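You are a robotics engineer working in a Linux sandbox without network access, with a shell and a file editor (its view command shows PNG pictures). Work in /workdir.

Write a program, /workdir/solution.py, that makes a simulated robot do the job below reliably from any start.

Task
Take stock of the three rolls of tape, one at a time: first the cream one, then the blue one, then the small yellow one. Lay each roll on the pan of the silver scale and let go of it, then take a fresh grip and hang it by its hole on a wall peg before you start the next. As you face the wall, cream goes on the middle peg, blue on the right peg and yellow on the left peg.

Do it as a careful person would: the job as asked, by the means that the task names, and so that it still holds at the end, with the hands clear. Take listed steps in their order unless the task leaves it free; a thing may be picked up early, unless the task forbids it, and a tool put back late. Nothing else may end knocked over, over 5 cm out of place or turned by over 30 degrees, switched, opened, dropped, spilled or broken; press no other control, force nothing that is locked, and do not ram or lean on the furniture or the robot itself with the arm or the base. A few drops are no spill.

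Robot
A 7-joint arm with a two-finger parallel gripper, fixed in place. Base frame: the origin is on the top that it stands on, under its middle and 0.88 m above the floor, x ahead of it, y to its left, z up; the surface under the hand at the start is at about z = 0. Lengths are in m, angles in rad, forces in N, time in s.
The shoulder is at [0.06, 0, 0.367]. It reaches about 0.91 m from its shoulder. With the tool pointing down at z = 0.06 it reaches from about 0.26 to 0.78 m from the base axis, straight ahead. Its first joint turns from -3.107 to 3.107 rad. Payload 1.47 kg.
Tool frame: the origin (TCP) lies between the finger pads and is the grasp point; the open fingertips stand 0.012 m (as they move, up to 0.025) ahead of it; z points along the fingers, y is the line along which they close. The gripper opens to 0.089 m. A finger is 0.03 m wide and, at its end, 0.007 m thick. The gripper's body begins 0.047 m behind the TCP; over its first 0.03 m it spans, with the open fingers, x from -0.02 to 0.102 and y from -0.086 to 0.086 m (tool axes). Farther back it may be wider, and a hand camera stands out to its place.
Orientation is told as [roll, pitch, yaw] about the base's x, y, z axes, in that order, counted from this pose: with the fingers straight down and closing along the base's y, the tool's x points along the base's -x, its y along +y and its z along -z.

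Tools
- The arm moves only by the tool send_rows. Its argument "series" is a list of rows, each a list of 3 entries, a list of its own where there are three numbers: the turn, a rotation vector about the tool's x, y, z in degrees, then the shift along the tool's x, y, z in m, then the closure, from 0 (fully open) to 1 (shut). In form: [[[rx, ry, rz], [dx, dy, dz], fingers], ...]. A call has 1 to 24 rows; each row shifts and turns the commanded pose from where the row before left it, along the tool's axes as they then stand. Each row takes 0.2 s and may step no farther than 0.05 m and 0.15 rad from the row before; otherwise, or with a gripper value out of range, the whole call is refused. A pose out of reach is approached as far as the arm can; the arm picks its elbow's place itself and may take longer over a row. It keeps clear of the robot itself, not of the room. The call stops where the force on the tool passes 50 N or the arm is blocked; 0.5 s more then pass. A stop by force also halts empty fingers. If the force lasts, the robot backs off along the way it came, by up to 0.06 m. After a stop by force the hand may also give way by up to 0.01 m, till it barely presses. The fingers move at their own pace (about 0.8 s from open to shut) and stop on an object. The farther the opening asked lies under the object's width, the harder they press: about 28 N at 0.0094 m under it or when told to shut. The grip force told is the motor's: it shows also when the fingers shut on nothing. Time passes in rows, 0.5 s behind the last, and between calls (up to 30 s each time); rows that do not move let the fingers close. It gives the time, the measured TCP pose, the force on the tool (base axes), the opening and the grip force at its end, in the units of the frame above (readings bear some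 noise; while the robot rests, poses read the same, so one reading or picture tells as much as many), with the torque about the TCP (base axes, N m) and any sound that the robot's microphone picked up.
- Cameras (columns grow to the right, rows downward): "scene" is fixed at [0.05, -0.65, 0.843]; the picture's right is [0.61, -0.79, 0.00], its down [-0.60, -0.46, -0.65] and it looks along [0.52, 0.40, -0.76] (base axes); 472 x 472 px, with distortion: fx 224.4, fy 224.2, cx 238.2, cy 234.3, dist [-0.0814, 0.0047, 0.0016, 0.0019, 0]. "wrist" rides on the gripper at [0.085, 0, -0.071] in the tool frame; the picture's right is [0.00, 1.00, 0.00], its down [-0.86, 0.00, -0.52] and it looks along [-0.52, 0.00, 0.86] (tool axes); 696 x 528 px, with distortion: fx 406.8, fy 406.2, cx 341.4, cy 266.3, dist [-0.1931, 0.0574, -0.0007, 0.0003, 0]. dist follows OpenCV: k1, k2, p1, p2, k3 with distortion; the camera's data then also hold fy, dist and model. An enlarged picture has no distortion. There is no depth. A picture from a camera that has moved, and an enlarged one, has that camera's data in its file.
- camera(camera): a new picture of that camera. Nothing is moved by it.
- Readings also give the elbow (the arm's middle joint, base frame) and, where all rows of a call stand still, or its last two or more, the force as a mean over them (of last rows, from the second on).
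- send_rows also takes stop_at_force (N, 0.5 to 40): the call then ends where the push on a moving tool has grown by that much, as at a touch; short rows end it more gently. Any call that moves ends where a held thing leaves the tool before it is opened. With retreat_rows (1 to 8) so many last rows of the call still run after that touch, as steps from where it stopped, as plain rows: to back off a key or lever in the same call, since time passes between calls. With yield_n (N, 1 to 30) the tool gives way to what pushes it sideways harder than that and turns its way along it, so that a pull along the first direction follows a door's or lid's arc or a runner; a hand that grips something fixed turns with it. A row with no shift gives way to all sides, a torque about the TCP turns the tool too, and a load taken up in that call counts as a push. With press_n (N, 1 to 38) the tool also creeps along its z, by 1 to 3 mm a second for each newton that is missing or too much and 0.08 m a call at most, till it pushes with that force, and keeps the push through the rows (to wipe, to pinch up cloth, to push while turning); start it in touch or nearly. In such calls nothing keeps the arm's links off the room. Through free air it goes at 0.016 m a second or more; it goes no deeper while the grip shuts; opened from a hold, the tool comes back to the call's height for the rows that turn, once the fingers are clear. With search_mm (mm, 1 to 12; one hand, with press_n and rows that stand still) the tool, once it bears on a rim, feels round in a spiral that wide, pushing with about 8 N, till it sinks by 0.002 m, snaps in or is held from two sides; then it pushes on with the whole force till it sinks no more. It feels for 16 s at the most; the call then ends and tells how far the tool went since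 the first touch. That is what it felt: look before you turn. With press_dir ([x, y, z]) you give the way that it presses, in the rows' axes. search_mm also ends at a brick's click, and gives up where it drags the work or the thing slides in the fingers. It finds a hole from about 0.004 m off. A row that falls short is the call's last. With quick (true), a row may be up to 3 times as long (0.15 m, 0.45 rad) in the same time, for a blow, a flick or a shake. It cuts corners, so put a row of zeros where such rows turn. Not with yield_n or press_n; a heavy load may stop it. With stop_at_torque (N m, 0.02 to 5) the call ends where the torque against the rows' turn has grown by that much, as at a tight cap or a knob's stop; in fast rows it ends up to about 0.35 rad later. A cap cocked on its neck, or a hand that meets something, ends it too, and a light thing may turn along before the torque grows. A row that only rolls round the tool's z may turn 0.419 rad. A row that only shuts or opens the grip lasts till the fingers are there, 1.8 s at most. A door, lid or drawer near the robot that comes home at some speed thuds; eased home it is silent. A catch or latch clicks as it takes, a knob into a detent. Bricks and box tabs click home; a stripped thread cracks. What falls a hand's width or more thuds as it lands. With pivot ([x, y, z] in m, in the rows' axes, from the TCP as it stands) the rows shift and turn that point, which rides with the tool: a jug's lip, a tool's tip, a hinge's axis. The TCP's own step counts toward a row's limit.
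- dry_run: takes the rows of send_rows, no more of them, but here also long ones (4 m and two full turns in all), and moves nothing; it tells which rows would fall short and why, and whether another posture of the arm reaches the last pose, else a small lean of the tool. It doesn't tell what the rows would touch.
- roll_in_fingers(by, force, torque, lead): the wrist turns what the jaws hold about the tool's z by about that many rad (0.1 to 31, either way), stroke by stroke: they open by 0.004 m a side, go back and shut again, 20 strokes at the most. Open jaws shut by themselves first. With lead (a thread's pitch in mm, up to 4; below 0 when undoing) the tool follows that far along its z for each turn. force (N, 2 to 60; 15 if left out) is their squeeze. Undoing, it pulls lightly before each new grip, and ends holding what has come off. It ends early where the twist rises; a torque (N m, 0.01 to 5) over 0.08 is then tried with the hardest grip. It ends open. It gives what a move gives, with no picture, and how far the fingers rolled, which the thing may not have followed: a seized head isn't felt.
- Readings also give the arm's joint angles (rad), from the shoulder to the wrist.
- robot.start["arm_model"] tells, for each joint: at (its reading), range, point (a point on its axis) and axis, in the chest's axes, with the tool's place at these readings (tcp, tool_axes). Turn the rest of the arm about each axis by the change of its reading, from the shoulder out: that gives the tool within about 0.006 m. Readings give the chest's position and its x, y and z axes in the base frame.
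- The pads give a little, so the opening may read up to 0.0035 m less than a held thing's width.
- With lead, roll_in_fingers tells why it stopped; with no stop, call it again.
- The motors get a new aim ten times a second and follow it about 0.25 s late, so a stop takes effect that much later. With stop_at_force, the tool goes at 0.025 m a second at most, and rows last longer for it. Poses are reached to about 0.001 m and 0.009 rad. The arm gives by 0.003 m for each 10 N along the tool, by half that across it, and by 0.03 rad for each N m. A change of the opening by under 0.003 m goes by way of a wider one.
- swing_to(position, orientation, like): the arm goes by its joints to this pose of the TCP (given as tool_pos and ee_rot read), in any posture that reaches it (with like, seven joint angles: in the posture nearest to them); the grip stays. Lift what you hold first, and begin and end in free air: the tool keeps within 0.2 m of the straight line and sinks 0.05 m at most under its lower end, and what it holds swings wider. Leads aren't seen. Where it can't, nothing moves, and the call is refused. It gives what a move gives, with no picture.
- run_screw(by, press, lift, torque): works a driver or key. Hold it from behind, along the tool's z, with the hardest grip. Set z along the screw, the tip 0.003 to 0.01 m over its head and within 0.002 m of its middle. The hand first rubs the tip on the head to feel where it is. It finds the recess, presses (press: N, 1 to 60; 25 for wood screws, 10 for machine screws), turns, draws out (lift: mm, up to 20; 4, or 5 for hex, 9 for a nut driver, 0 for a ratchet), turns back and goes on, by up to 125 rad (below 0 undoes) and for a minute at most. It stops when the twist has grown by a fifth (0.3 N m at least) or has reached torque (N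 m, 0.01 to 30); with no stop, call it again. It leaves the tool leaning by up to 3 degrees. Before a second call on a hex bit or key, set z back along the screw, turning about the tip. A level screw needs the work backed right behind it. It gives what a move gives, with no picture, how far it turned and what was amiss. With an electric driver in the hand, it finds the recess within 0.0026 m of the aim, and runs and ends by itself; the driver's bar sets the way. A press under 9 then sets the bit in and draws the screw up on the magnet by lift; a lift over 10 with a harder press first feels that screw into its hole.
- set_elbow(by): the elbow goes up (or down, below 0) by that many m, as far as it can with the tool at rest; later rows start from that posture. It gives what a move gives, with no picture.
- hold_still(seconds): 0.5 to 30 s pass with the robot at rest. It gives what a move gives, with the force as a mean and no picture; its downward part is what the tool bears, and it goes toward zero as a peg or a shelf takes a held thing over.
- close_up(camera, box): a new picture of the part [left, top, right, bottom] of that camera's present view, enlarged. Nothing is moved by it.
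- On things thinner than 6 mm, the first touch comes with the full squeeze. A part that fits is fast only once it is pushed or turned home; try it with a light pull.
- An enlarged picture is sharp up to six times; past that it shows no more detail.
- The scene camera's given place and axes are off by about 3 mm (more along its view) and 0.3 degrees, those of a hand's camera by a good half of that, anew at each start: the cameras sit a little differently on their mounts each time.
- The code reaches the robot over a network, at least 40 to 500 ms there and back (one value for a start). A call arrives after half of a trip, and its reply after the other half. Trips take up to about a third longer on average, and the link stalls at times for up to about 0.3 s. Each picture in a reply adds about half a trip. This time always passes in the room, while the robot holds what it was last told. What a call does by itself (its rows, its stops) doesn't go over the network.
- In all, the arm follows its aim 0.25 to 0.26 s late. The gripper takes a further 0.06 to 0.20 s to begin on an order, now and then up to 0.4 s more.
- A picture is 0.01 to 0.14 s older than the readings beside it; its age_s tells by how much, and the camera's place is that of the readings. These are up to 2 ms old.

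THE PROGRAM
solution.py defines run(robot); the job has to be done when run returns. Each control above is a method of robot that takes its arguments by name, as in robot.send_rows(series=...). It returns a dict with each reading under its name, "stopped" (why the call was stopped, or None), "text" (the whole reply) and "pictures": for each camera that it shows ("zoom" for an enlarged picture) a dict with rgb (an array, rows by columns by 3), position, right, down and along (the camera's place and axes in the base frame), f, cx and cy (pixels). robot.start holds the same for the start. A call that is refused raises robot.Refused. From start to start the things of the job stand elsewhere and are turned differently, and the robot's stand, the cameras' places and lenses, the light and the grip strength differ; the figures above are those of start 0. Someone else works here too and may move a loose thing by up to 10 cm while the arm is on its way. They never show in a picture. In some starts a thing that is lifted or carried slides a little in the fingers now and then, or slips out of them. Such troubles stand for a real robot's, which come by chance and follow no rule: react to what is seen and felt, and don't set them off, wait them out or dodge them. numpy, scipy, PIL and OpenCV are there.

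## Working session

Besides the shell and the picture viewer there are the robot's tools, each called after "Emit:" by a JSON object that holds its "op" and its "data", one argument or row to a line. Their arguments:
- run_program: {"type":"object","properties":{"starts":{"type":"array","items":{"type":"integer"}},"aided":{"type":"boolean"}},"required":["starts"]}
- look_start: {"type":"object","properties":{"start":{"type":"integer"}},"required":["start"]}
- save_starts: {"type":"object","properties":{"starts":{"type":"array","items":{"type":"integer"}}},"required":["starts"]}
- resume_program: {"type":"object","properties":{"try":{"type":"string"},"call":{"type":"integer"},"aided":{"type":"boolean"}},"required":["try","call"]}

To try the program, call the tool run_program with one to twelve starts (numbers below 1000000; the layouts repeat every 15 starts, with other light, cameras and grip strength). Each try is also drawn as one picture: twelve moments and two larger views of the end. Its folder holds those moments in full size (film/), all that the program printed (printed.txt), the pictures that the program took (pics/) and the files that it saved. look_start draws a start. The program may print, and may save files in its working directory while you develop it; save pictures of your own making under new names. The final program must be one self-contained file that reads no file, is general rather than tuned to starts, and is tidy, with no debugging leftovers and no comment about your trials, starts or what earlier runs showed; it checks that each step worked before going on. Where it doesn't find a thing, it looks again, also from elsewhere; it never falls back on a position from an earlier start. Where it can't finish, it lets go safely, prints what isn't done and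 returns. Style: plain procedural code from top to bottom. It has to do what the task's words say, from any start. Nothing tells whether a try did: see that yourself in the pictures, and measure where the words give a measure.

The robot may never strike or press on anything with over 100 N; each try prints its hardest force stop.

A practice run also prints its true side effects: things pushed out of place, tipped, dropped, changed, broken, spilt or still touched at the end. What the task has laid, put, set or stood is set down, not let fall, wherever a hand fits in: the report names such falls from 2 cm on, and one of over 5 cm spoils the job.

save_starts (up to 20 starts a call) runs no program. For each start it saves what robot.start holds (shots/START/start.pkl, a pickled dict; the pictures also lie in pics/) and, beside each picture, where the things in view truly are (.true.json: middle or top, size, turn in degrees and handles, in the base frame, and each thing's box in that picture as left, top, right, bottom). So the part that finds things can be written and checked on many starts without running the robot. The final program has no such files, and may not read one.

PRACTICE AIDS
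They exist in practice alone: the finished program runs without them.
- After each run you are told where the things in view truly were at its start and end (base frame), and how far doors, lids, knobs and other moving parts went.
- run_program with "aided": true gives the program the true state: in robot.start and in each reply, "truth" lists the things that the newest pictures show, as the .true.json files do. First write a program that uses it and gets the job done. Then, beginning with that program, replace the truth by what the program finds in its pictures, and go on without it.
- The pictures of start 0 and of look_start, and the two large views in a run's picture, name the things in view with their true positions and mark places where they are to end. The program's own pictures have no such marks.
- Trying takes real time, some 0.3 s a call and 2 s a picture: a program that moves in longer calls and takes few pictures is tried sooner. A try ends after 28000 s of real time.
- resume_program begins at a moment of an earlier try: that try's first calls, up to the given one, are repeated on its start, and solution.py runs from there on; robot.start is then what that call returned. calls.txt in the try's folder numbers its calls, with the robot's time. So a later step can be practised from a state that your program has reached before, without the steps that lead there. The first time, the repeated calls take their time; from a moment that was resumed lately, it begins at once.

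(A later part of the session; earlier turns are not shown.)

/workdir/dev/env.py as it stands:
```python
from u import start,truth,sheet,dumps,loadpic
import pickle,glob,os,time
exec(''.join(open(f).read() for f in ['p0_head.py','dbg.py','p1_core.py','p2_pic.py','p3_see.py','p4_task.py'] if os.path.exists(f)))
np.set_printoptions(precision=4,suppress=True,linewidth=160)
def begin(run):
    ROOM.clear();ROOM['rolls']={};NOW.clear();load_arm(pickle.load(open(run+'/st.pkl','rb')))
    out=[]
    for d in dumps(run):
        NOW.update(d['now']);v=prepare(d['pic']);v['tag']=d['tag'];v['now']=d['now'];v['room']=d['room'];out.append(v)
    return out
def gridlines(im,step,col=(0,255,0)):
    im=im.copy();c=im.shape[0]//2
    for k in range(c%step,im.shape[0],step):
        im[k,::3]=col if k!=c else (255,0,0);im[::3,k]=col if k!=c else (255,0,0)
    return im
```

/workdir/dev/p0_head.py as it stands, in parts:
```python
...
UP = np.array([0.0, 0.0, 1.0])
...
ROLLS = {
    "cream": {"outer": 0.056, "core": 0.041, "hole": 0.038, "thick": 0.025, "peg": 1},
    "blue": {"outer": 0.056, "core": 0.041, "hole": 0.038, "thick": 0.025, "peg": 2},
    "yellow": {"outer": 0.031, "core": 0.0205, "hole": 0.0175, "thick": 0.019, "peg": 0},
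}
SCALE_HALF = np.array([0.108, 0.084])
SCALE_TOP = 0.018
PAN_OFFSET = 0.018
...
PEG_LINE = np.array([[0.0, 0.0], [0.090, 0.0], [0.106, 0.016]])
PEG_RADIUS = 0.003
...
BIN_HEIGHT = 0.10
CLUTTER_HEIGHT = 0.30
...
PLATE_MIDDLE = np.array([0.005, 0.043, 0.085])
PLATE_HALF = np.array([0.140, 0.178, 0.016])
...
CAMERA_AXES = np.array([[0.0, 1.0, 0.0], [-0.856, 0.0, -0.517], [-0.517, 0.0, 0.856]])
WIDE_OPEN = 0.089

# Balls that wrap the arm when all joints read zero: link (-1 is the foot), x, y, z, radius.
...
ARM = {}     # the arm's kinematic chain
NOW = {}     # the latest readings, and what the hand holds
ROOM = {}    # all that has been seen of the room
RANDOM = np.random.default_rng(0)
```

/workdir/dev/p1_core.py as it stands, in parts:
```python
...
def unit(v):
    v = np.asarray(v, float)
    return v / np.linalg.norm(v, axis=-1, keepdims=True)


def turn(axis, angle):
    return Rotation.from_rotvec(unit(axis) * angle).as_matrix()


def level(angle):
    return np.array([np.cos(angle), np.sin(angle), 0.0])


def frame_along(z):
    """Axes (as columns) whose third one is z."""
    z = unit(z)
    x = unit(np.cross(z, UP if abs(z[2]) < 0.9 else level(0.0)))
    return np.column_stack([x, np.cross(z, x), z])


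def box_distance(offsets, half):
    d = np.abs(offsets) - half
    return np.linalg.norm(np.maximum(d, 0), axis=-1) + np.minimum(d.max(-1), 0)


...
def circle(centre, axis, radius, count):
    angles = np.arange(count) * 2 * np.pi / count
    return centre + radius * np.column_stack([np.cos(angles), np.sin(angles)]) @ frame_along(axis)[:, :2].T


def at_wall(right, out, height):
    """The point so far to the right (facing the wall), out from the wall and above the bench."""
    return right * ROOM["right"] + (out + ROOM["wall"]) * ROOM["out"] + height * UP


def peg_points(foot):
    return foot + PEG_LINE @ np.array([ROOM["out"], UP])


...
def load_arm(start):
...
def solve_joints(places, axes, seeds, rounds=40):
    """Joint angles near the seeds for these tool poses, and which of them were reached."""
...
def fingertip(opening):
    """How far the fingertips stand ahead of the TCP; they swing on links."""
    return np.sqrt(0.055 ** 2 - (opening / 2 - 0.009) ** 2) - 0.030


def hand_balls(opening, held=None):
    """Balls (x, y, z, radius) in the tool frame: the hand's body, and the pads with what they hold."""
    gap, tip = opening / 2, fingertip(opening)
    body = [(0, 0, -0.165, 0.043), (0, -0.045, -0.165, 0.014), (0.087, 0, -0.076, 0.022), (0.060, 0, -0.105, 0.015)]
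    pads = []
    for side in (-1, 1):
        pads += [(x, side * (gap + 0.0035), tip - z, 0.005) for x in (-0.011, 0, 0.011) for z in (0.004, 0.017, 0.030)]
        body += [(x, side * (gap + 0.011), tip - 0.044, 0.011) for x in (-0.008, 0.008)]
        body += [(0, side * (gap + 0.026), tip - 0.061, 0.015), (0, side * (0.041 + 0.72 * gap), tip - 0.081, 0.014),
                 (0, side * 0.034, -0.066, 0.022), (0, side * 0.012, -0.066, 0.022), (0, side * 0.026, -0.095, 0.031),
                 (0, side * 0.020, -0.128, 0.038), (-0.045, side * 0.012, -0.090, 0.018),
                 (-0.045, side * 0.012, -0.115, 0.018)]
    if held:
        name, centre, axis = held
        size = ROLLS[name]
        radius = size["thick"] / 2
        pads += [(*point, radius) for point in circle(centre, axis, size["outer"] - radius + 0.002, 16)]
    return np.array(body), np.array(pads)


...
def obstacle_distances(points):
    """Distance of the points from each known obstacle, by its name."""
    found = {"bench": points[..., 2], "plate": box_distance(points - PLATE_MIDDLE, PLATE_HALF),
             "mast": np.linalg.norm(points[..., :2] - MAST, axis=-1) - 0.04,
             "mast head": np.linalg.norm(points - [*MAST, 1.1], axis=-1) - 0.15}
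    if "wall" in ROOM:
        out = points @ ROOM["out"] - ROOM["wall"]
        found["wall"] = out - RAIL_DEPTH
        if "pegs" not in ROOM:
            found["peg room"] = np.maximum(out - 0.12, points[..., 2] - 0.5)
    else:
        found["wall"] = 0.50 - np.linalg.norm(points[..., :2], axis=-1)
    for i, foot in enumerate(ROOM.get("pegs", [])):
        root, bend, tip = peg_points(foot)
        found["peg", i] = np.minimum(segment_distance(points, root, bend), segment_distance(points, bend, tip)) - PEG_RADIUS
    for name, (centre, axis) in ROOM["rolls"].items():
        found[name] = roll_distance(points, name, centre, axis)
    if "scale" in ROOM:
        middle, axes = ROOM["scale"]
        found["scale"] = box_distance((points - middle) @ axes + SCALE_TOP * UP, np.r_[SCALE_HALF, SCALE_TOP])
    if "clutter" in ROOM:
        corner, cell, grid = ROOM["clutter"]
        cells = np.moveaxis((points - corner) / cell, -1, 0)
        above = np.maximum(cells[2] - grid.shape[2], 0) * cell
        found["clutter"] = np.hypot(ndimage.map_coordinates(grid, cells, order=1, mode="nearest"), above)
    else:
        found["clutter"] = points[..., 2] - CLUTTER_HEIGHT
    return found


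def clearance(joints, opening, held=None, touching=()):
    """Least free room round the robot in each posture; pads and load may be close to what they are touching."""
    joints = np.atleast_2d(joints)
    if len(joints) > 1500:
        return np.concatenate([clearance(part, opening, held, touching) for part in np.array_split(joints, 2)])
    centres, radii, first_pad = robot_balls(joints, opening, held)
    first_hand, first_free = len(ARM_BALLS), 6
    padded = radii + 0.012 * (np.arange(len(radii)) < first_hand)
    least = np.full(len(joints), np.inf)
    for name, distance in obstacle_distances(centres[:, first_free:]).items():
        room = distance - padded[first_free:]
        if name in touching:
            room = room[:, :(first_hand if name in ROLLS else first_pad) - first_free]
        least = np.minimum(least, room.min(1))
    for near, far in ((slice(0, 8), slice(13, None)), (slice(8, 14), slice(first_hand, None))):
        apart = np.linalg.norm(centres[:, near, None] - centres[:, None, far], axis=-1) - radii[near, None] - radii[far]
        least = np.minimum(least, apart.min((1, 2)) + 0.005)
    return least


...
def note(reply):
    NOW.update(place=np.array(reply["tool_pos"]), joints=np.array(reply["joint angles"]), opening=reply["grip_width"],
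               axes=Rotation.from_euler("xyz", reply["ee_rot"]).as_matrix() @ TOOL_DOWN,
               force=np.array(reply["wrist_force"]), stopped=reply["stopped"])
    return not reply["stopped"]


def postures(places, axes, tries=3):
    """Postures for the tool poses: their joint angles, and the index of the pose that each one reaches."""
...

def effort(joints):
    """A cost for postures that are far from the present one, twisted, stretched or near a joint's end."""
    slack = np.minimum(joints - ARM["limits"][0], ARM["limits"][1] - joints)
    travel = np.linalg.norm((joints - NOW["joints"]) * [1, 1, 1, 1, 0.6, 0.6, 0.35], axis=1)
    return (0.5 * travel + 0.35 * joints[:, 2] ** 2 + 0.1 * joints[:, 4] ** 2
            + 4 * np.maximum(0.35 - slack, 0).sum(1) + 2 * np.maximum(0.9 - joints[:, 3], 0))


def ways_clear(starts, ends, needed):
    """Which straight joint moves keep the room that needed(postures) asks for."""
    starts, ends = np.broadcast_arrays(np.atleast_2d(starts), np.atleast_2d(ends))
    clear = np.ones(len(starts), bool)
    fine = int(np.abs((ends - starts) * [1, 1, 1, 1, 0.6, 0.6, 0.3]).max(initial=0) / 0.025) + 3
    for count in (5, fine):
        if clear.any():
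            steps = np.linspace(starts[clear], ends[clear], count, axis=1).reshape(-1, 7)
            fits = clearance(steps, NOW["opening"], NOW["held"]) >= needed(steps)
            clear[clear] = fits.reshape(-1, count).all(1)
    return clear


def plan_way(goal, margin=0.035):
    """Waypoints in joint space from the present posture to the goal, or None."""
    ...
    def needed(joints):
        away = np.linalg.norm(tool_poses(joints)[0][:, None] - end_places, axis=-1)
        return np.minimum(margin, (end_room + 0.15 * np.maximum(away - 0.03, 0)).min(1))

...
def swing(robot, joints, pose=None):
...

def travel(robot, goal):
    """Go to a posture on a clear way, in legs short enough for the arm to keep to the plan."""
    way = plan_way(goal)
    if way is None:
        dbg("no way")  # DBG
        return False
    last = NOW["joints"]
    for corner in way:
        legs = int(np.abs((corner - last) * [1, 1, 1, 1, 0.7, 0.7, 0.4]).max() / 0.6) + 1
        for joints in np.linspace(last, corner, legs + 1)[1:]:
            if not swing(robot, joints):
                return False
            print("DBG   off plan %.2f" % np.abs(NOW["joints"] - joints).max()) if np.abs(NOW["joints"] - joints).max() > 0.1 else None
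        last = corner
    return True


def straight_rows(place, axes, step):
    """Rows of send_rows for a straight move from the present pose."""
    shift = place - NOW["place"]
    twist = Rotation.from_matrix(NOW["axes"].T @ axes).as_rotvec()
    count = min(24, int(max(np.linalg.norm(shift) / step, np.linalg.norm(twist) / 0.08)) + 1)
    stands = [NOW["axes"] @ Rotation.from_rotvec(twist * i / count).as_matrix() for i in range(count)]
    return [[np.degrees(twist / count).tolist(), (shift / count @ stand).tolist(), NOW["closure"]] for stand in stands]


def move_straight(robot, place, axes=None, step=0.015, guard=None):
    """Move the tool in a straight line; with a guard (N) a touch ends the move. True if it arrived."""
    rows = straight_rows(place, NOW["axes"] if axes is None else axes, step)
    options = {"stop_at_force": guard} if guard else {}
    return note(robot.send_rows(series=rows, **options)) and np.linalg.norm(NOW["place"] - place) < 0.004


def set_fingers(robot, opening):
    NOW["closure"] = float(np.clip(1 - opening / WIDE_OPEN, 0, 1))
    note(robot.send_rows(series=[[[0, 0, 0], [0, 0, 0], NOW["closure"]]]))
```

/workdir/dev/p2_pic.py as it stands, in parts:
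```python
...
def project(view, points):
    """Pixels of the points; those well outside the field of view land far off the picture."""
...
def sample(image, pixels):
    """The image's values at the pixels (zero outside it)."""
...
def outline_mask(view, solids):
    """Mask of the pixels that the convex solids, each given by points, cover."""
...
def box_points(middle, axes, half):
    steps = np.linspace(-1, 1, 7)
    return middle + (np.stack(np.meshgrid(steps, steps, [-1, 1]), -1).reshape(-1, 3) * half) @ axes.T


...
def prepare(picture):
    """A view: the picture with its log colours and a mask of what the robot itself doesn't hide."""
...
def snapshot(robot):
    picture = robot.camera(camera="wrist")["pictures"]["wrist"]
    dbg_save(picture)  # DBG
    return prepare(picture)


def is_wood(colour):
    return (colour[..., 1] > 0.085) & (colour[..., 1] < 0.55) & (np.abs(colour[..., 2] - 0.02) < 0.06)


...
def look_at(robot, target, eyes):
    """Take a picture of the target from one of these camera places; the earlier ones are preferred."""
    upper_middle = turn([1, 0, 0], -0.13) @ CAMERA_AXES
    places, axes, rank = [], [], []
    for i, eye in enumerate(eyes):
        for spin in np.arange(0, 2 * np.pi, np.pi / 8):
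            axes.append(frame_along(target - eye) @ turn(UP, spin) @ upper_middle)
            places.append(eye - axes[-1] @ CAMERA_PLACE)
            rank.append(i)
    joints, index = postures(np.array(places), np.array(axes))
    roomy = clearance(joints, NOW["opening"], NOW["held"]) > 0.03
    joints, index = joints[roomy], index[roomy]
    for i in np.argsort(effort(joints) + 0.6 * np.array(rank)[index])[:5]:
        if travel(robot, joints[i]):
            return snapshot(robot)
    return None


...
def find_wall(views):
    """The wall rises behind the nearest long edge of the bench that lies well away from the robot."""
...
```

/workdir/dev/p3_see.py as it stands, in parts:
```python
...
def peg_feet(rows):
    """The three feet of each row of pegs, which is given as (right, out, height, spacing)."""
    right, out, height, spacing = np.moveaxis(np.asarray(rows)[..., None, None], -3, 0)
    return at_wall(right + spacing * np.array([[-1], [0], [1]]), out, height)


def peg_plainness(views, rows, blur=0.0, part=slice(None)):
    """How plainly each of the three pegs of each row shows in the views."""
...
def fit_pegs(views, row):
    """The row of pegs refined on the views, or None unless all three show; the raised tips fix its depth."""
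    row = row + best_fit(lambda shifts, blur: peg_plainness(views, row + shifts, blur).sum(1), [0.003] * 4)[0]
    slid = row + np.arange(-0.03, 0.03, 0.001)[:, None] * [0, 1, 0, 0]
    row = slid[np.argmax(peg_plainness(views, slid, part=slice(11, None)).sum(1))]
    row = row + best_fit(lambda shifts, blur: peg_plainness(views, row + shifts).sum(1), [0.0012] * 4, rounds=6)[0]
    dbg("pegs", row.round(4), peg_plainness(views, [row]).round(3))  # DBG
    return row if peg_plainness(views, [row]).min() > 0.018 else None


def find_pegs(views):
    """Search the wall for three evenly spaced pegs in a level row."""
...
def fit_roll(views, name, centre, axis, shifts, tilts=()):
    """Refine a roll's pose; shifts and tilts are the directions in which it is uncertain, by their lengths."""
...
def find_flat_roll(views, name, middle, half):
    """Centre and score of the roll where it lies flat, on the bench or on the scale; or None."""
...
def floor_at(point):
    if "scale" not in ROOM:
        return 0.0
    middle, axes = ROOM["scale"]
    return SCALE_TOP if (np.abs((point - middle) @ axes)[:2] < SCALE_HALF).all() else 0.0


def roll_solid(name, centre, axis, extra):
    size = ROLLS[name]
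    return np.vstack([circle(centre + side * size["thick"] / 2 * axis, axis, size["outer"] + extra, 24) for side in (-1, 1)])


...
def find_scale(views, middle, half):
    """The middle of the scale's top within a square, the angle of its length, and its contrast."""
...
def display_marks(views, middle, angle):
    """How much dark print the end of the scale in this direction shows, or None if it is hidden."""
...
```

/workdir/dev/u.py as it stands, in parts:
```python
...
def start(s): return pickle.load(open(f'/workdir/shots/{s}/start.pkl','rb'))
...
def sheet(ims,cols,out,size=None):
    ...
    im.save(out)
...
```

```bash
cd /workdir/dev; python3 - <<'EOF'
s=open('p3_see.py').read()
s=s.replace('''    return row if peg_plainness(views, [row]).min() > 0.018 else None''','''    plainness = peg_plainness(views, [row])
    return row if plainness.min() > 0.012 and plainness.mean() > 0.025 else None''')
s+='''
def update_scale(views, middle, half):
    """Look for the scale within a square and note it, with its first axis towards the display."""
    middle, angle, contrast = find_scale(views, middle, half)
    marks = [display_marks(views, middle, angle + end) for end in (0, np.pi)]
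    dbg("scale", middle.round(4), round(np.degrees(angle), 1), round(contrast, 2), marks)  # DBG
    if contrast < 0.9:
        return False
    if "scale" in ROOM and abs(ROOM["scale"][1][:, 0] @ level(angle)) > 0.7:
        reverse = ROOM["scale"][1][:, 0] @ level(angle) < 0
    elif marks != [None, None]:
        reverse = np.argmax([0.02 if mark is None else mark for mark in marks])
    else:
        return False
    ROOM["scale"] = (middle, turn(UP, angle + np.pi * reverse))
    return True


def pan_middle():
    middle, axes = ROOM["scale"]
    return middle - PAN_OFFSET * axes[:, 0]


def update_roll(views, name, middle, half):
    """Look for the roll lying flat within a square, and note it."""
    found = find_flat_roll(views, name, middle, half)
    dbg("roll", name, found and (found[0].round(4), round(found[1], 2)))  # DBG
    if not found or found[1] < 0.35:
        return False
    ROOM["rolls"][name] = (found[0], UP)
    for view in views:
        view["rolls"][name] = ROOM["rolls"][name]
    return True


# ---------------------------------------------------------------- everything else on the bench

def update_clutter(views):
    """Carve the space over the bench: all is taken as solid until a view shows a known surface through it."""
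    cell, corner = 0.01, np.array([-0.95, -0.95, 0.015])
    if "solid" not in ROOM:
        ROOM["solid"] = np.ones((191, 191, round(CLUTTER_HEIGHT / cell) - 1), bool)
        ROOM["wood"] = np.zeros((191, 191), np.uint8)
    ground = corner * [1, 1, 0] + cell * np.stack(np.meshgrid(range(191), range(191), 0, indexing="ij"), -1)[:, :, 0]
    for view in views:
        light, warm, tint = np.moveaxis(view["colour"], -1, 0)
        wood = is_wood(view["colour"]) & (view["free"] > 0)
        known = [roll_solid(name, *pose, 0.005) for name, pose in view["rolls"].items() if pose[0][2] < 0.04]
        if "scale" in ROOM:
            middle, axes = ROOM["scale"]
            known.append(box_points(middle - SCALE_TOP / 2 * UP, axes, np.r_[SCALE_HALF + 0.006, SCALE_TOP / 2]))
        floor = np.full(wood.shape, 1.0, np.float32)
        floor[(tint > 0.2) & (np.abs(warm) < 0.35) | (tint < -0.15) & (warm > 0.4)] = BIN_HEIGHT
        floor[ndimage.binary_closing(wood | outline_mask(view, known), iterations=2)] = 0
        cells = np.argwhere(ROOM["solid"])
        points = corner + cell * cells
        seen = sample(np.dstack([floor, view["free"]]), project(view, points))
        ROOM["solid"][tuple(cells[(seen[:, 1] > 0.99) & (seen[:, 0] < points[:, 2])].T)] = False
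        ROOM["wood"] |= ndimage.binary_opening(sample(wood.astype(np.float32), project(view, ground)) > 0.9, iterations=2)
    bench = cv2.fillConvexPoly(np.zeros_like(ROOM["wood"]), cv2.convexHull(cv2.findNonZero(ROOM["wood"])), 1) > 0
    bench = ndimage.binary_erosion(bench) & (box_distance((ground - PLATE_MIDDLE)[..., :2], PLATE_HALF[:2]) > 0.01)
    solid = ROOM["solid"] & bench[..., None]
    solid = np.logical_and.accumulate(ndimage.binary_closing(solid, np.ones((1, 1, 3))) | solid, axis=2)
    ROOM["clutter"] = (corner, cell, (ndimage.distance_transform_edt(~solid) - 0.5) * cell)

'''
open('p3_see.py','w').write(s)
s=open('p1_core.py').read()
s=s.replace('''    found = {"bench": points[..., 2], "plate"''','''    found = {"bench": points[..., 2], "low things": points[..., 2] - 0.035, "plate"''')
s=s.replace('''            room = room[:, :(first_hand if name in ROLLS else first_pad) - first_free]''','''            room = room[:, :(first_hand if name in (*ROLLS, "low things") else first_pad) - first_free]''')
s=s.replace('0.15 * np.maximum(away - 0.03, 0)','0.25 * np.maximum(away - 0.04, 0)')
old=s[s.index('def travel(robot, goal):'):s.index('def straight_rows')]
new='''def load_lost():
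    return bool(NOW["held"]) and NOW["opening"] < grip_width(NOW["held"][0]) - 0.008


def travel(robot, goal):
    """Go to a posture on a clear way, in short legs, and plan anew wherever the arm leaves the plan."""
    for _ in range(3):
        way = None if load_lost() else plan_way(goal)
        if way is None:
            dbg("no way")  # DBG
            return False
        legs = []
        for last, corner in zip([NOW["joints"]] + way, way):
            count = int(np.abs((corner - last) * [1, 1, 1, 1, 0.7, 0.7, 0.4]).max() / 0.6) + 1
            legs += list(np.linspace(last, corner, count + 1)[1:])
        for joints in legs:
            if not swing(robot, joints) or load_lost():
                return False
            if joints is not legs[-1] and np.abs(NOW["joints"] - joints).max() > 0.25:
                dbg("off plan", joints.round(2), NOW["joints"])  # DBG
                break
        else:
            return True
    return False


'''
s=s.replace(old,new)
s=s.replace('''    return not reply["stopped"]''','''    dbg("  t", reply["t"], reply["tool_pos"], reply["grip_width"], reply["wrist_force"], reply["stopped"] or "", [k for k in reply if k not in DBG["keys"]] or "") if reply["stopped"] or DBG["all"] or set(reply) - DBG["keys"] else None  # DBG
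    return not reply["stopped"]''')
s=s.replace('''def hand_balls(''','''def grip_width(name):
    """A small roll is gripped across; a large one by its wall, with a flat pad bridging the hollow side."""
    size = ROLLS[name]
    if 2 * size["outer"] < WIDE_OPEN - 0.015:
        return 2 * size["outer"]
    return size["outer"] - np.sqrt(size["hole"] ** 2 - 0.015 ** 2)


def hand_balls(''')
open('p1_core.py','w').write(s)
EOF
cat > dbg.py <<'EOF'
DBG = {"n": 0, "tag": "", "all": False, "keys": {'stopped', 'text', 't', 'tool_pos', 'ee_rot', 'wrist_force', 'moment', 'grip_width', 'grip_force', 'joint angles', 'elbow', "joints allow a turn about the tool's z of", 'chest position', 'chest axes', 'pictures', 'truth', 'arm_model'}}
def dbg_save(picture):
    import pickle
    DBG["n"] += 1
    p = dict(picture); p["jpg"] = cv2.imencode(".png", p.pop("rgb"))[1]
    pickle.dump({"pic": p, "now": dict(NOW), "tag": DBG["tag"], "room": {k: v for k, v in ROOM.items() if k not in ("clutter", "solid", "wood")}}, open("v%03d.pkl" % DBG["n"], "wb"))
    dbg(" pic", DBG["n"])
def dbg(*a):
    with open("log.txt", "a") as f:
        print(*a, file=f)
def dbg_start(st):
    import pickle
    pickle.dump({k: v for k, v in st.items() if k != 'pictures'}, open('st.pkl', 'wb'))
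    dbg_save(st["pictures"]["wrist"])
def dbg_room(name):
    import pickle, gzip
    pickle.dump((ROOM, NOW), gzip.open(name + '.pkl.gz', 'wb', 1))
EOF
cat > p4_task.py <<'EOF'

# ---------------------------------------------------------------- looking round

def look_round(robot, bearings):
    """Views of the bench from near the robot's own foot, where no wall can be."""
    foot = ARM["points"][0] * [1, 1, 0]
    views = [look_at(robot, foot + 0.40 * level(bearing),
                     [foot + out * level(bearing) + up * UP for out, up in ((0.28, 0.62), (0.24, 0.66), (0.32, 0.58))])
             for bearing in bearings]
    return [view for view in views if view]


def look_down(robot, spot, side=0.0, height=0.30):
    """A view of a spot on the bench from above, shifted sideways along the wall."""
    outward = unit((spot - ARM["points"][0]) * [1, 1, 0])
    reach = (spot - ARM["points"][0]) @ outward
    above = spot + side * ROOM["right"] + outward * (np.clip(reach, 0.30, 0.62) - reach)
    above = above + ROOM["out"] * max(0.0, 0.17 - (above @ ROOM["out"] - ROOM["wall"]))
    return look_at(robot, spot, [above + height * UP, above + (height + 0.08) * UP + 0.06 * ROOM["out"],
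                                 above + (height + 0.22) * UP + 0.10 * ROOM["out"]])


def look_at_wall(robot, right, aim, outs):
    return look_at(robot, at_wall(aim, 0.05, 0.42), [at_wall(right, out, 0.33 + out) for out in outs])


def survey_bench(robot):
    """Find the wall, the scale and the rolls, turning farther round as long as something is missing."""
    views = [prepare(robot.start["pictures"]["wrist"])]
    ahead = np.arctan2(*(NOW["place"] - ARM["points"][0])[1::-1])
    away = 1 if ahead > 0 else -1
    for bearings in ([0.5, -0.4, -1.3], [-2.2, 1.4], [0.0, -0.9, -1.8]):
        views += look_round(robot, ahead + away * np.array(bearings))
        find_wall(views)
        update_scale(views, np.zeros(3), 0.8)
        for name in ROLLS:
            if name not in ROOM["rolls"]:
                update_roll(views, name, np.zeros(3), 0.85)
        if "wall" in ROOM and "scale" in ROOM and len(ROOM["rolls"]) == len(ROLLS):
            break
    if "wall" not in ROOM or "scale" not in ROOM:
        return False
    update_clutter(views)
    return True


def survey_pegs(robot):
    """Find the pegs from afar, beginning over the scale, then measure them from close by."""
    views, row = [], None
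    for shifts in ([-0.12, 0.12], [0.35, -0.35], [0.0, 0.55, -0.55]):
        for right in ROOM["scale"][0] @ ROOM["right"] + np.array(shifts):
            views += filter(None, [look_at_wall(robot, right, right, (0.35, 0.30, 0.40))])
        row = find_pegs(views) if len(views) > 1 else None
        if row is not None:
            break
    else:
        return False
    for eye, aim in ((1.4, 0.8), (0.4, 0.6), (-0.4, -0.6), (-1.4, -0.8)):
        views += filter(None, [look_at_wall(robot, row[0] + eye * row[3], row[0] + aim * row[3], (0.26, 0.30, 0.35))])
    row = fit_pegs(views, row)
    if row is None:
        return False
    ROOM["pegs"] = list(peg_feet(row))
    update_clutter(views)
    return True


def take_in(views, name):
    """Bring the scale and the loose rolls up to date from new views; True if the named one was seen."""
    def in_view(point):
        return any(sample(view["free"], project(view, point[None]))[0] > 0 for view in views)

    seen = set()
    for roll, (centre, _) in list(ROOM["rolls"].items()):
        if roll not in ROOM["hung"] and (roll == name or in_view(centre)) and update_roll(views, roll, centre, 0.13):
            seen.add(roll)
    if (name == "scale" or in_view(ROOM["scale"][0])) and update_scale(views, ROOM["scale"][0], 0.12):
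        seen.add("scale")
    update_clutter(views)
    return name in seen


def locate_roll(robot, name):
    """Look at the roll where it was last seen; failing that, search the bench for it."""
    for _ in range(2):
        if name in ROOM["rolls"]:
            views = [look_down(robot, ROOM["rolls"][name][0], side) for side in (-0.07, 0.07)]
            views = [view for view in views if view]
            if views and take_in(views, name):
                return True
            del ROOM["rolls"][name]
        middle = ROOM["pegs"][1] @ ROOM["right"]
        for right, out in ((0.0, 0.3), (0.25, 0.25), (0.2, 0.5), (-0.2, 0.5), (-0.3, 0.25)):
            view = look_down(robot, at_wall(middle + right, out, 0.0), height=0.5)
            if view and update_roll([view], name, np.zeros(3), 0.85):
                break
        else:
            return False
    return False


# ---------------------------------------------------------------- planning grips and releases

def rank_moves(steps, costs, least_room=0.004):
    """Rank candidate moves, best first, as (cost, candidate, first posture).

    Each step gives all candidates' tool places and axes, the opening, what is held and what it may touch.
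    """
    first, index = postures(*steps[0][:2])
    joints, room, strain = first, np.full(len(index), np.inf), np.zeros(len(index))
    for places, axes, opening, held, touching in steps:
        if not len(index):
            return []
        joints, reached = solve_joints(places[index], axes[index], joints, rounds=12)
        room = np.minimum(room, clearance(joints, opening, held, touching))
        strain = np.maximum(strain, awkwardness(joints))
        keep = reached & (room > least_room)
        first, index, joints, room, strain = first[keep], index[keep], joints[keep], room[keep], strain[keep]
    total = np.asarray(costs)[index] + distance_to_go(first) + strain + 70 * np.maximum(0.028 - room, 0)
    order = np.argsort(total)
    order = order[np.sort(np.unique(index[order], return_index=True)[1])]
    return [(total[i], index[i], first[i]) for i in order]


def open_width(name):
    return min(grip_width(name) + 0.024, WIDE_OPEN)


def grip_styles(name):
    """Ways to hold a roll: (lean of the fingers about their closing line, its centre and axis in the tool frame)."""
    size, width = ROLLS[name], grip_width(name)
    offset = size["outer"] - width / 2
    styles = []
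    for lean in np.radians([0, -15, 15, -30, 30, -45, 45]):
        axis = turn([0, 1, 0], lean) @ -UP
        pad = (fingertip(width) - 0.008) * UP
        depth = 0.004 + 0.015 * abs(np.sin(lean)) + 0.008 * np.cos(lean) - size["thick"] / 2
        styles += [(lean, pad - depth * axis + [0, side, 0], axis) for side in sorted({-offset, offset})]
    return styles


def holding_poses(centre, axis, roll_axis, count):
    """Tool axes and TCP offsets that give a held roll this axis in the room, for so many spins about it."""
    axes = np.array([frame_along(roll_axis) @ turn(UP, 2 * np.pi * i / count) @ frame_along(axis).T for i in range(count)])
    return axes, -axes @ centre


def hanging_moves(held, tilts, swivels, spins):
    """Candidates for threading the held roll on its peg: their steps (in front ... withdrawn) and costs."""
    name, centre, axis = held
    size, peg = ROLLS[name], ("peg", ROLLS[name]["peg"])
    root, bend, tip = peg_points(ROOM["pegs"][size["peg"]])
    places, axes, costs = [], [], []
    for tilt, swivel, depth in np.stack(np.meshgrid(np.radians(tilts), np.radians(swivels), [0.038, 0.024]), -1).reshape(-1, 3):
        facing = turn(UP, swivel) @ (np.cos(tilt) * ROOM["out"] + np.sin(tilt) * UP)
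        hook, threaded = (bend + tip) / 2, bend - depth * ROOM["out"] + 0.002 * UP
        drop = size["hole"] * np.cos(tilt) - PEG_RADIUS - size["thick"] / 2 * abs(np.sin(tilt))
        resting = threaded - (0.002 + drop) * UP
        way = np.array([hook + 0.055 * facing, hook, threaded, resting, resting + 0.04 * facing, resting + 0.10 * facing])
        turns, offsets = holding_poses(centre, axis, facing, spins)
        places.append(way[:, None] + offsets)
        axes.append(turns)
        costs += [1.3 * abs(tilt) + 2.0 * abs(swivel) - 20 * depth] * spins
    places, axes = np.concatenate(places, 1), np.concatenate(axes)
    shut, opened = grip_width(name), open_width(name)
    loads = [(shut, held, ()), (shut, None, ()), (shut, held, (peg,))] + [(opened, None, ())] * 3
    return [(place, axes, *load) for place, load in zip(places, loads)], costs


def gripping_moves(name, to_hang):
    """Ranked grips on a roll as (cost, TCP place, tool axes, hold, posture over it), fit for hanging it if need be."""
    place, facing = ROOM["rolls"][name]
    touching = ("bench", "low things", name) + (("scale",) if floor_at(place) else ())
    grips = []
    for lean, centre, axis in grip_styles(name):
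        cost = 1.2 * abs(lean)
        if to_hang:
            hangs = rank_moves(*hanging_moves((name, centre, axis), [0, 15], [0], 12))
            cost += hangs[0][0] if hangs else 12
        axes, offsets = holding_poses(centre, axis, facing, 24)
        steps = [(place + offsets + rise * facing, axes, open_width(name), None, touching) for rise in (HOVER, HOVER / 2, 0)]
        grips += [(total, place + offsets[i], axes[i], (name, centre, axis), joints)
                  for total, i, joints in rank_moves(steps, np.full(len(axes), cost))]
    return sorted(grips, key=lambda grip: grip[0])


def laying_moves(held):
    """Candidates for laying the held roll flat on the pan: their steps (over it, on it, released) and costs."""
    name, centre, axis = held
    axes, offsets = holding_poses(centre, axis, UP, 24)
    spare = 0.068 - ROLLS[name]["outer"]
    shifts = np.array([np.zeros(3)] + [0.6 * spare * level(angle) for angle in np.arange(6) * np.pi / 3])
    places = (pan_middle() + ROLLS[name]["thick"] / 2 * UP + shifts[:, None] + offsets).reshape(-1, 3)
    axes, touching = np.tile(axes, (len(shifts), 1, 1)), ("bench", "low things", "scale")
    steps = [(places + HOVER * UP, axes, grip_width(name), held, touching), (places, axes, grip_width(name), held, touching),
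             (places, axes, open_width(name), None, touching)]
    return steps, np.repeat([0.0] + [0.8] * 6, 24)


def in_reach(robot, places, axes):
    """Whether the arm, as it stands, can take the tool along straight lines through these places."""
    twist = np.degrees(Rotation.from_matrix(NOW["axes"].T @ axes).as_rotvec())
    shifts = np.diff([NOW["place"], *places], axis=0) @ axes
    rows = [[twist.tolist(), [0, 0, 0], NOW["closure"]]] + [[[0, 0, 0], shift.tolist(), NOW["closure"]] for shift in shifts]
    text = robot.dry_run(series=rows)["text"]
    dbg("dry run:", text) if "every row" not in text else None  # DBG
    return "every row is in reach" in text


def begin_move(robot, moves):
    """Go to the start of the best of these moves (posture, places, axes) that the arm can carry out; its rank."""
    for rank, (joints, places, axes) in enumerate(moves[:8]):
        if travel(robot, joints) and in_reach(robot, places, axes):
            dbg("move", rank, "of", len(moves), NOW["joints"], "room %.3f" % clearance(NOW["joints"], NOW["opening"], NOW["held"])[0])  # DBG
            return rank
    dbg("no move of", len(moves))  # DBG
    return None


# ---------------------------------------------------------------- handling a roll

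def held_pose():
    _, centre, axis = NOW["held"]
    return NOW["place"] + NOW["axes"] @ centre, NOW["axes"] @ axis


def check_load(robot):
    """Measure how the roll now sits in the fingers; returns the view, or None if it isn't held."""
    if load_lost():
        return None
    name = NOW["held"][0]
    view = snapshot(robot)
    x, y, z = NOW["axes"].T
    fits = [fit_roll([view], name, *held_pose(), [0.003 * x, 0.001 * y, 0.003 * z], [0.02 * x, 0.06 * y])]
    if fits[0][2] < 0.55:
        fits += [fit_roll([view], name, *held_pose(), [0.008 * x, 0.002 * y, 0.008 * z], [0.06 * x, 0.3 * y]) for _ in range(4)]
    centre, axis, score = max(fits, key=lambda fit: fit[2])
    dbg("load", name, "%.2f" % score, "shift", (1000 * ((centre - NOW["place"]) @ NOW["axes"] - NOW["held"][1])).round(1), "axis", (axis @ NOW["axes"]).round(3), NOW["held"][2].round(3), NOW["opening"])  # DBG
    if score > 0.3:
        NOW["held"] = (name, (centre - NOW["place"]) @ NOW["axes"], axis @ NOW["axes"])
        view["rolls"][name] = (centre, axis)
    return view


def lower_to_touch(robot, place, axes):
    """Lower the held roll to where it should come to rest, slowly at the end; True once it is borne."""
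    if not move_straight(robot, place + 0.004 * UP, axes, guard=4):
        return not load_lost() and NOW["place"][2] < place[2] + 0.008
    return not move_straight(robot, place - 0.008 * UP, axes, step=0.0008, guard=2) and not load_lost()


def let_go(robot, name):
    set_fingers(robot, open_width(name))
    NOW["held"] = None


def pick_up(robot, name, to_hang):
    """Grip the roll where it was seen, looking at it again from just above, and lift it."""
    set_fingers(robot, open_width(name))
    for _ in range(4):
        planned = ROOM["rolls"][name][0]
        grips = gripping_moves(name, to_hang)
        rank = begin_move(robot, [(joints, [place], axes) for _, place, axes, _, joints in grips])
        if rank is None or not take_in([snapshot(robot)], name):
            return False
        shift = ROOM["rolls"][name][0] - planned
        if np.linalg.norm(shift) < 0.006:
            break
    else:
        return False
    _, place, axes, held, _ = grips[rank]
    dbg("grip", name, "cost %.2f" % grips[rank][0], place.round(3), held[1].round(3), held[2].round(2), "shift", shift.round(4))  # DBG
    over = NOW["place"] + shift
    if move_straight(robot, over, axes) and move_straight(robot, place + shift, axes, guard=5):
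        set_fingers(robot, grip_width(name) - 0.016)
        dbg("gripped", NOW["opening"], NOW["force"])  # DBG
        if abs(NOW["opening"] - grip_width(name)) < 0.007:
            NOW["held"] = held
            del ROOM["rolls"][name]
            move_straight(robot, over + 0.02 * UP, axes)
            return check_load(robot) is not None
        let_go(robot, name)
    move_straight(robot, over, axes)
    return False


def lay_on_pan(robot, name):
    """Lay the held roll on the pan, let go, draw back and wait; True if it is then seen lying there."""
    for _ in range(5):
        steps, costs = laying_moves(NOW["held"])
        moves = rank_moves(steps, costs)
        rank = begin_move(robot, [(joints, [steps[1][0][i]], steps[1][1][i]) for _, i, joints in moves])
        planned_pan, planned_roll = pan_middle(), held_pose()
        view = None if rank is None else check_load(robot)
        if view is None:
            return False
        if not take_in([view], "scale"):
            views = [look_down(robot, ROOM["scale"][0], side, 0.42) for side in (-0.1, 0.1)]
            take_in([view for view in views if view], "scale")
        elif np.linalg.norm(pan_middle() - planned_pan) < 0.008 and held_pose()[1] @ UP > np.cos(0.06):
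            break
    else:
        return False
    place, axes = steps[1][0][moves[rank][1]], steps[1][1][moves[rank][1]]
    place = place + planned_roll[0] - held_pose()[0] + pan_middle() - planned_pan
    if not move_straight(robot, place + HOVER * UP, axes) or not lower_to_touch(robot, place, axes):
        move_straight(robot, place + HOVER * UP, axes)
        return False
    dbg("laid", (NOW["place"] - place).round(4), NOW["force"])  # DBG
    ROOM["rolls"][name] = (held_pose()[0], UP)
    let_go(robot, name)
    move_straight(robot, place + (HOVER + 0.02) * UP, axes)
    note(robot.hold_still(seconds=2))
    return take_in([snapshot(robot)], name) and lies_on_pan(name)


def lies_on_pan(name):
    offset = (ROOM["rolls"][name][0] - pan_middle()) @ ROOM["scale"][1]
    return np.abs(offset[:2]).max() < 0.078 - ROLLS[name]["outer"]


def seen_hanging(views, name):
    """Whether the views show the roll hanging with its peg through the hole; notes its pose if so."""
    size = ROLLS[name]
    root, bend, _ = peg_points(ROOM["pegs"][size["peg"]])
    guesses = [bend - depth * ROOM["out"] - (size["hole"] - PEG_RADIUS) * UP for depth in (0.015, 0.035, 0.06)]
    shifts, tilts = [0.002 * ROOM["right"], 0.008 * ROOM["out"], 0.002 * UP], [0.05 * ROOM["right"], 0.12 * UP]
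    centre, axis, score = max((fit_roll(views, name, guess, ROOM["out"], shifts, tilts) for guess in guesses), key=lambda fit: fit[2])
    right, out, up = (centre - root) @ np.column_stack([ROOM["right"], ROOM["out"], UP])
    dbg("hanging", name, "%.2f" % score, np.round([right, out, up], 4), axis.round(2))  # DBG
    if score < 0.3 or np.hypot(right, up) > size["hole"] + 0.004 or not 0 < out < PEG_LINE[2, 0]:
        return False
    ROOM["rolls"][name] = (centre, axis)
    return True


def look_at_peg(robot, name, sides):
    foot = ROOM["pegs"][ROLLS[name]["peg"]]
    views = [look_at(robot, foot + 0.05 * ROOM["out"] - 0.03 * UP,
                     [foot + side * ROOM["right"] + out * ROOM["out"] + up * UP for out, up in ((0.27, 0.08), (0.30, 0.16), (0.33, 0.24))])
             for side in sides]
    return [view for view in views if view]


def hang_up(robot, name):
    """Thread the held roll on its peg, lower it till the peg bears it, let go; True if it is then seen hanging."""
    for _ in range(5):
        steps, costs = hanging_moves(NOW["held"], [0, 12, 24], [-12, 0, 12], 16)
        moves = rank_moves(steps, costs)
        rank = begin_move(robot, [(joints, [step[0][i] for step in steps], steps[0][1][i]) for _, i, joints in moves])
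        planned_centre, planned_axis = held_pose()
        if rank is None or check_load(robot) is None:
            return False
        shift = planned_centre - held_pose()[0]
        if np.linalg.norm(shift) < 0.005 and held_pose()[1] @ planned_axis > np.cos(0.08):
            break
    else:
        return False
    axes = steps[0][1][moves[rank][1]]
    front, hook, threaded, resting, _, withdrawn = [step[0][moves[rank][1]] + shift for step in steps]
    dbg("hang", name, "cost %.2f" % moves[rank][0], "axis", planned_axis.round(2), "tool x", axes[:, 0].round(2), "z", axes[:, 2].round(2))  # DBG
    passed = [front]
    for place in (front, hook, threaded):
        if not move_straight(robot, place, axes, guard=5) or load_lost():
            break
        passed.append(place)
    else:
        if lower_to_touch(robot, resting, axes):
            dbg("rested", (NOW["place"] - resting).round(4), NOW["force"])  # DBG
            ROOM["rolls"][name] = held_pose()
            let_go(robot, name)
            move_straight(robot, withdrawn + NOW["place"] - resting, axes, guard=6)
            return seen_hanging([snapshot(robot)], name) or seen_hanging(look_at_peg(robot, name, (-0.05, 0.05)), name)
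    for place in passed[:0:-1] or passed:
        move_straight(robot, place, axes, guard=10)
    return False


def put_down(robot):
    """Lay a roll that can't be taken further on a free part of the bench."""
    name, centre, axis = NOW["held"]
    spots = at_wall(ROOM["pegs"][1] @ ROOM["right"] + RANDOM.uniform(-0.4, 0.4, (200, 1)), RANDOM.uniform(0.15, 0.55, (200, 1)), 0.0)
    room = np.min([distance for key, distance in obstacle_distances(spots + 0.015 * UP).items()
                   if key not in ("bench", "low things")], axis=0)
    spots = spots[np.argsort(-np.minimum(room, 0.12) + 0.05 * np.linalg.norm(spots - pan_middle(), axis=1))[:8]]
    axes, offsets = holding_poses(centre, axis, UP, 12)
    places, axes = (spots[:, None] + offsets + ROLLS[name]["thick"] / 2 * UP).reshape(-1, 3), np.tile(axes, (len(spots), 1, 1))
    steps = [(places + rise * UP, axes, open_width(name), NOW["held"], ("bench", "low things")) for rise in (HOVER, 0)]
    moves = rank_moves(steps, np.zeros(len(places)))
    rank = begin_move(robot, [(joints, [places[i]], axes[i]) for _, i, joints in moves])
    if rank is not None:
        place = places[moves[rank][1]]
        lower_to_touch(robot, place, NOW["axes"])
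        ROOM["rolls"][name] = (held_pose()[0], UP)
        let_go(robot, name)
        move_straight(robot, place + HOVER * UP)


def take_stock(robot, name):
    """Weigh and hang one roll, taking it up again after any mishap; returns what is left undone, if anything."""
    weighed = False
    for _ in range(10):
        DBG["tag"] = name; dbg("==", name, "weighed" if weighed else "")  # DBG
        just_laid = weighed and name in ROOM["rolls"] and NOW.pop("just laid", False)
        if not just_laid and not locate_roll(robot, name):
            return "it was not found"
        dbg_room("room_%s_%d" % (name, weighed))  # DBG
        if pick_up(robot, name, to_hang=weighed):
            if not weighed:
                weighed = NOW["just laid"] = lay_on_pan(robot, name)
            elif hang_up(robot, name):
                ROOM["hung"].append(name)
                return None
        if NOW["held"] and not load_lost():
            put_down(robot)
        if NOW["held"]:
            dbg("LOST", name)  # DBG
            let_go(robot, name)
    return "it is not on its peg" if weighed else "it was neither weighed nor hung"


def run(robot):
    load_arm(robot.start)
    note(robot.start)
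    NOW.update(held=None, closure=0.0)
    ROOM.clear()
    ROOM.update(rolls={}, hung=[])
    dbg_start(robot.start); DBG["tag"] = "survey"  # DBG
    if not survey_bench(robot) or not survey_pegs(robot):
        print("Not done: the wall, the scale or the pegs were not found.")
        return
    for name in ROLLS:
        trouble = take_stock(robot, name)
        if trouble:
            print(f"Not done: the {name} roll; {trouble}.")
    DBG["tag"] = "end"  # DBG
    set_fingers(robot, WIDE_OPEN)
    for name in ROOM["hung"]:
        if not seen_hanging(look_at_peg(robot, name, (0.0,)), name):
            print(f"Not done: the {name} roll is not seen on its peg.")
EOF
python3 - <<'EOF'
s=open('p1_core.py').read()
old=s[s.index('def effort(joints):'):s.index('def ways_clear')]
new='''def distance_to_go(joints):
    return 0.5 * np.linalg.norm((joints - NOW["joints"]) * [1, 1, 1, 1, 0.6, 0.6, 0.35], axis=1)


def awkwardness(joints):
    """A cost for postures that are twisted, stretched or near a joint's end."""
    slack = np.minimum(joints - ARM["limits"][0], ARM["limits"][1] - joints)
    return (0.35 * joints[:, 2] ** 2 + 0.1 * joints[:, 4] ** 2
            + 4 * np.maximum(0.35 - slack, 0).sum(1) + 2 * np.maximum(0.9 - joints[:, 3], 0))


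'''
open('p1_core.py','w').write(s.replace(old,new))
s=open('p2_pic.py').read()
open('p2_pic.py','w').write(s.replace('effort(joints) + 0.6','distance_to_go(joints) + awkwardness(joints) + 0.6'))
s=open('p0_head.py').read()
open('p0_head.py','w').write(s.replace('WIDE_OPEN = 0.089','WIDE_OPEN = 0.089\nHOVER = 0.07'))
EOF
cat > build.sh <<'EOF'
cd /workdir/dev; cat p0_head.py dbg.py p1_core.py p2_pic.py p3_see.py p4_task.py > ../solution.py; python3 -m py_compile ../solution.py
EOF
sh build.sh
cat > t7.py <<'EOF'
from env import *
ims=[]
for s in (0,5,8,13,25,49):
    V=begin(f'../runs/007_start{s}');ROOM['hung']=[]
    A=[v for v in V if v['tag']=='around']
    find_wall(A);update_scale(A,np.zeros(3),.8)
    for n in ROLLS: update_roll(A,n,np.zeros(3),.85)
    for VV in (A,V[4:]):
        for v in VV: v['rolls']=dict(ROOM['rolls'])
        t0=time.time();update_clutter(VV);t1=time.time()-t0
        H=(ROOM['clutter'][2]<0).sum(2)
        im=cv2.applyColorMap((H*8).astype(np.uint8),cv2.COLORMAP_JET)[...,::-1].copy();im[H==0]=0
        im=cv2.resize(im,None,fx=2,fy=2,interpolation=0)
        for n,(c,a) in ROOM['rolls'].items(): cv2.circle(im,(int((c[1]+.955)*200),int((c[0]+.955)*200)),int(ROLLS[n]['outer']*200),(255,255,255))
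        ims.append(im[130:])
    row=np.array([{0:.45,5:.45,25:.45}.get(s,-.25),.01,.44,.2]);ROOM['pegs']=list(peg_feet(row))
    t0=time.time()
    for n in ROLLS:
        g=gripping_moves(n,False);print(s,n,len(g),g and ('%.2f'%g[0][0],g[0][3][2].round(2)),end='; ')
        old=ROOM['rolls'][n];ROOM['rolls'][n]=(pan_middle()+ROLLS[n]['thick']/2*UP,UP)
        g=gripping_moves(n,True);print(len(g),g and ('%.2f'%g[0][0],g[0][3][2].round(2)));ROOM['rolls'][n]=old
    print(t1,time.time()-t0)
sheet(ims,4,'/tmp/a.png')
EOF
python3 t7.py
```

```text
0 cream 162 ('0.71', array([ 0.,  0., -1.])); 300 ('2.04', array([-0.5 ,  0.  , -0.87]))
0 blue 98 ('0.73', array([ 0.26,  0.  , -0.97])); 297 ('2.17', array([-0.5 ,  0.  , -0.87]))
0 yellow 29 ('1.31', array([-0.5 ,  0.  , -0.87])); 152 ('2.04', array([-0.5 ,  0.  , -0.87]))
0.5932307243347168 6.799210071563721
5 cream 137 ('0.59', array([ 0.,  0., -1.])); 286 ('2.09', array([-0.5 ,  0.  , -0.87]))
5 blue 109 ('0.47', array([ 0.,  0., -1.])); 281 ('2.03', array([-0.26,  0.  , -0.97]))
5 yellow 10 ('2.76', array([-0.26,  0.  , -0.97])); 144 ('1.76', array([ 0.,  0., -1.]))
0.5973045825958252 6.7629923820495605
8 cream 143 ('1.14', array([ 0.,  0., -1.])); 207 ('3.22', array([ 0.71,  0.  , -0.71]))
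8 blue 134 ('0.75', array([ 0.,  0., -1.])); 200 ('3.16', array([-0.71,  0.  , -0.71]))
8 yellow 64 ('1.36', array([ 0.,  0., -1.])); 120 ('2.86', array([-0.26,  0.  , -0.97]))
0.5926694869995117 6.494848966598511
13 cream 166 ('0.91', array([ 0.,  0., -1.])); 209 ('2.90', array([ 0.71,  0.  , -0.71]))
13 blue 113 ('1.21', array([-0.5 ,  0.  , -0.87])); 211 ('3.26', array([ 0.71,  0.  , -0.71]))
13 yellow 66 ('1.09', array([ 0.,  0., -1.])); 118 ('2.95', array([-0.26,  0.  , -0.97]))
0.5667314529418945 7.021451950073242
25 cream 239 ('0.60', array([ 0.,  0., -1.])); 305 ('2.20', array([-0.5 ,  0.  , -0.87]))
25 blue 131 ('0.50', array([ 0.,  0., -1.])); 298 ('2.19', array([-0.5 ,  0.  , -0.87]))
25 yellow 57 ('1.26', array([-0.5 ,  0.  , -0.87])); 151 ('1.92', array([-0.26,  0.  , -0.97]))
0.6340200901031494 6.804625988006592
49 cream 140 ('0.68', array([ 0.,  0., -1.])); 167 ('2.45', array([-0.5 ,  0.  , -0.87]))
49 blue 152 ('1.12', array([-0.26,  0.  , -0.97])); 173 ('3.19', array([-0.5 ,  0.  , -0.87]))
49 yellow 109 ('0.75', array([ 0.,  0., -1.])); 73 ('2.28', array([-0.26,  0.  , -0.97]))
0.5895035266876221 6.639834880828857
```

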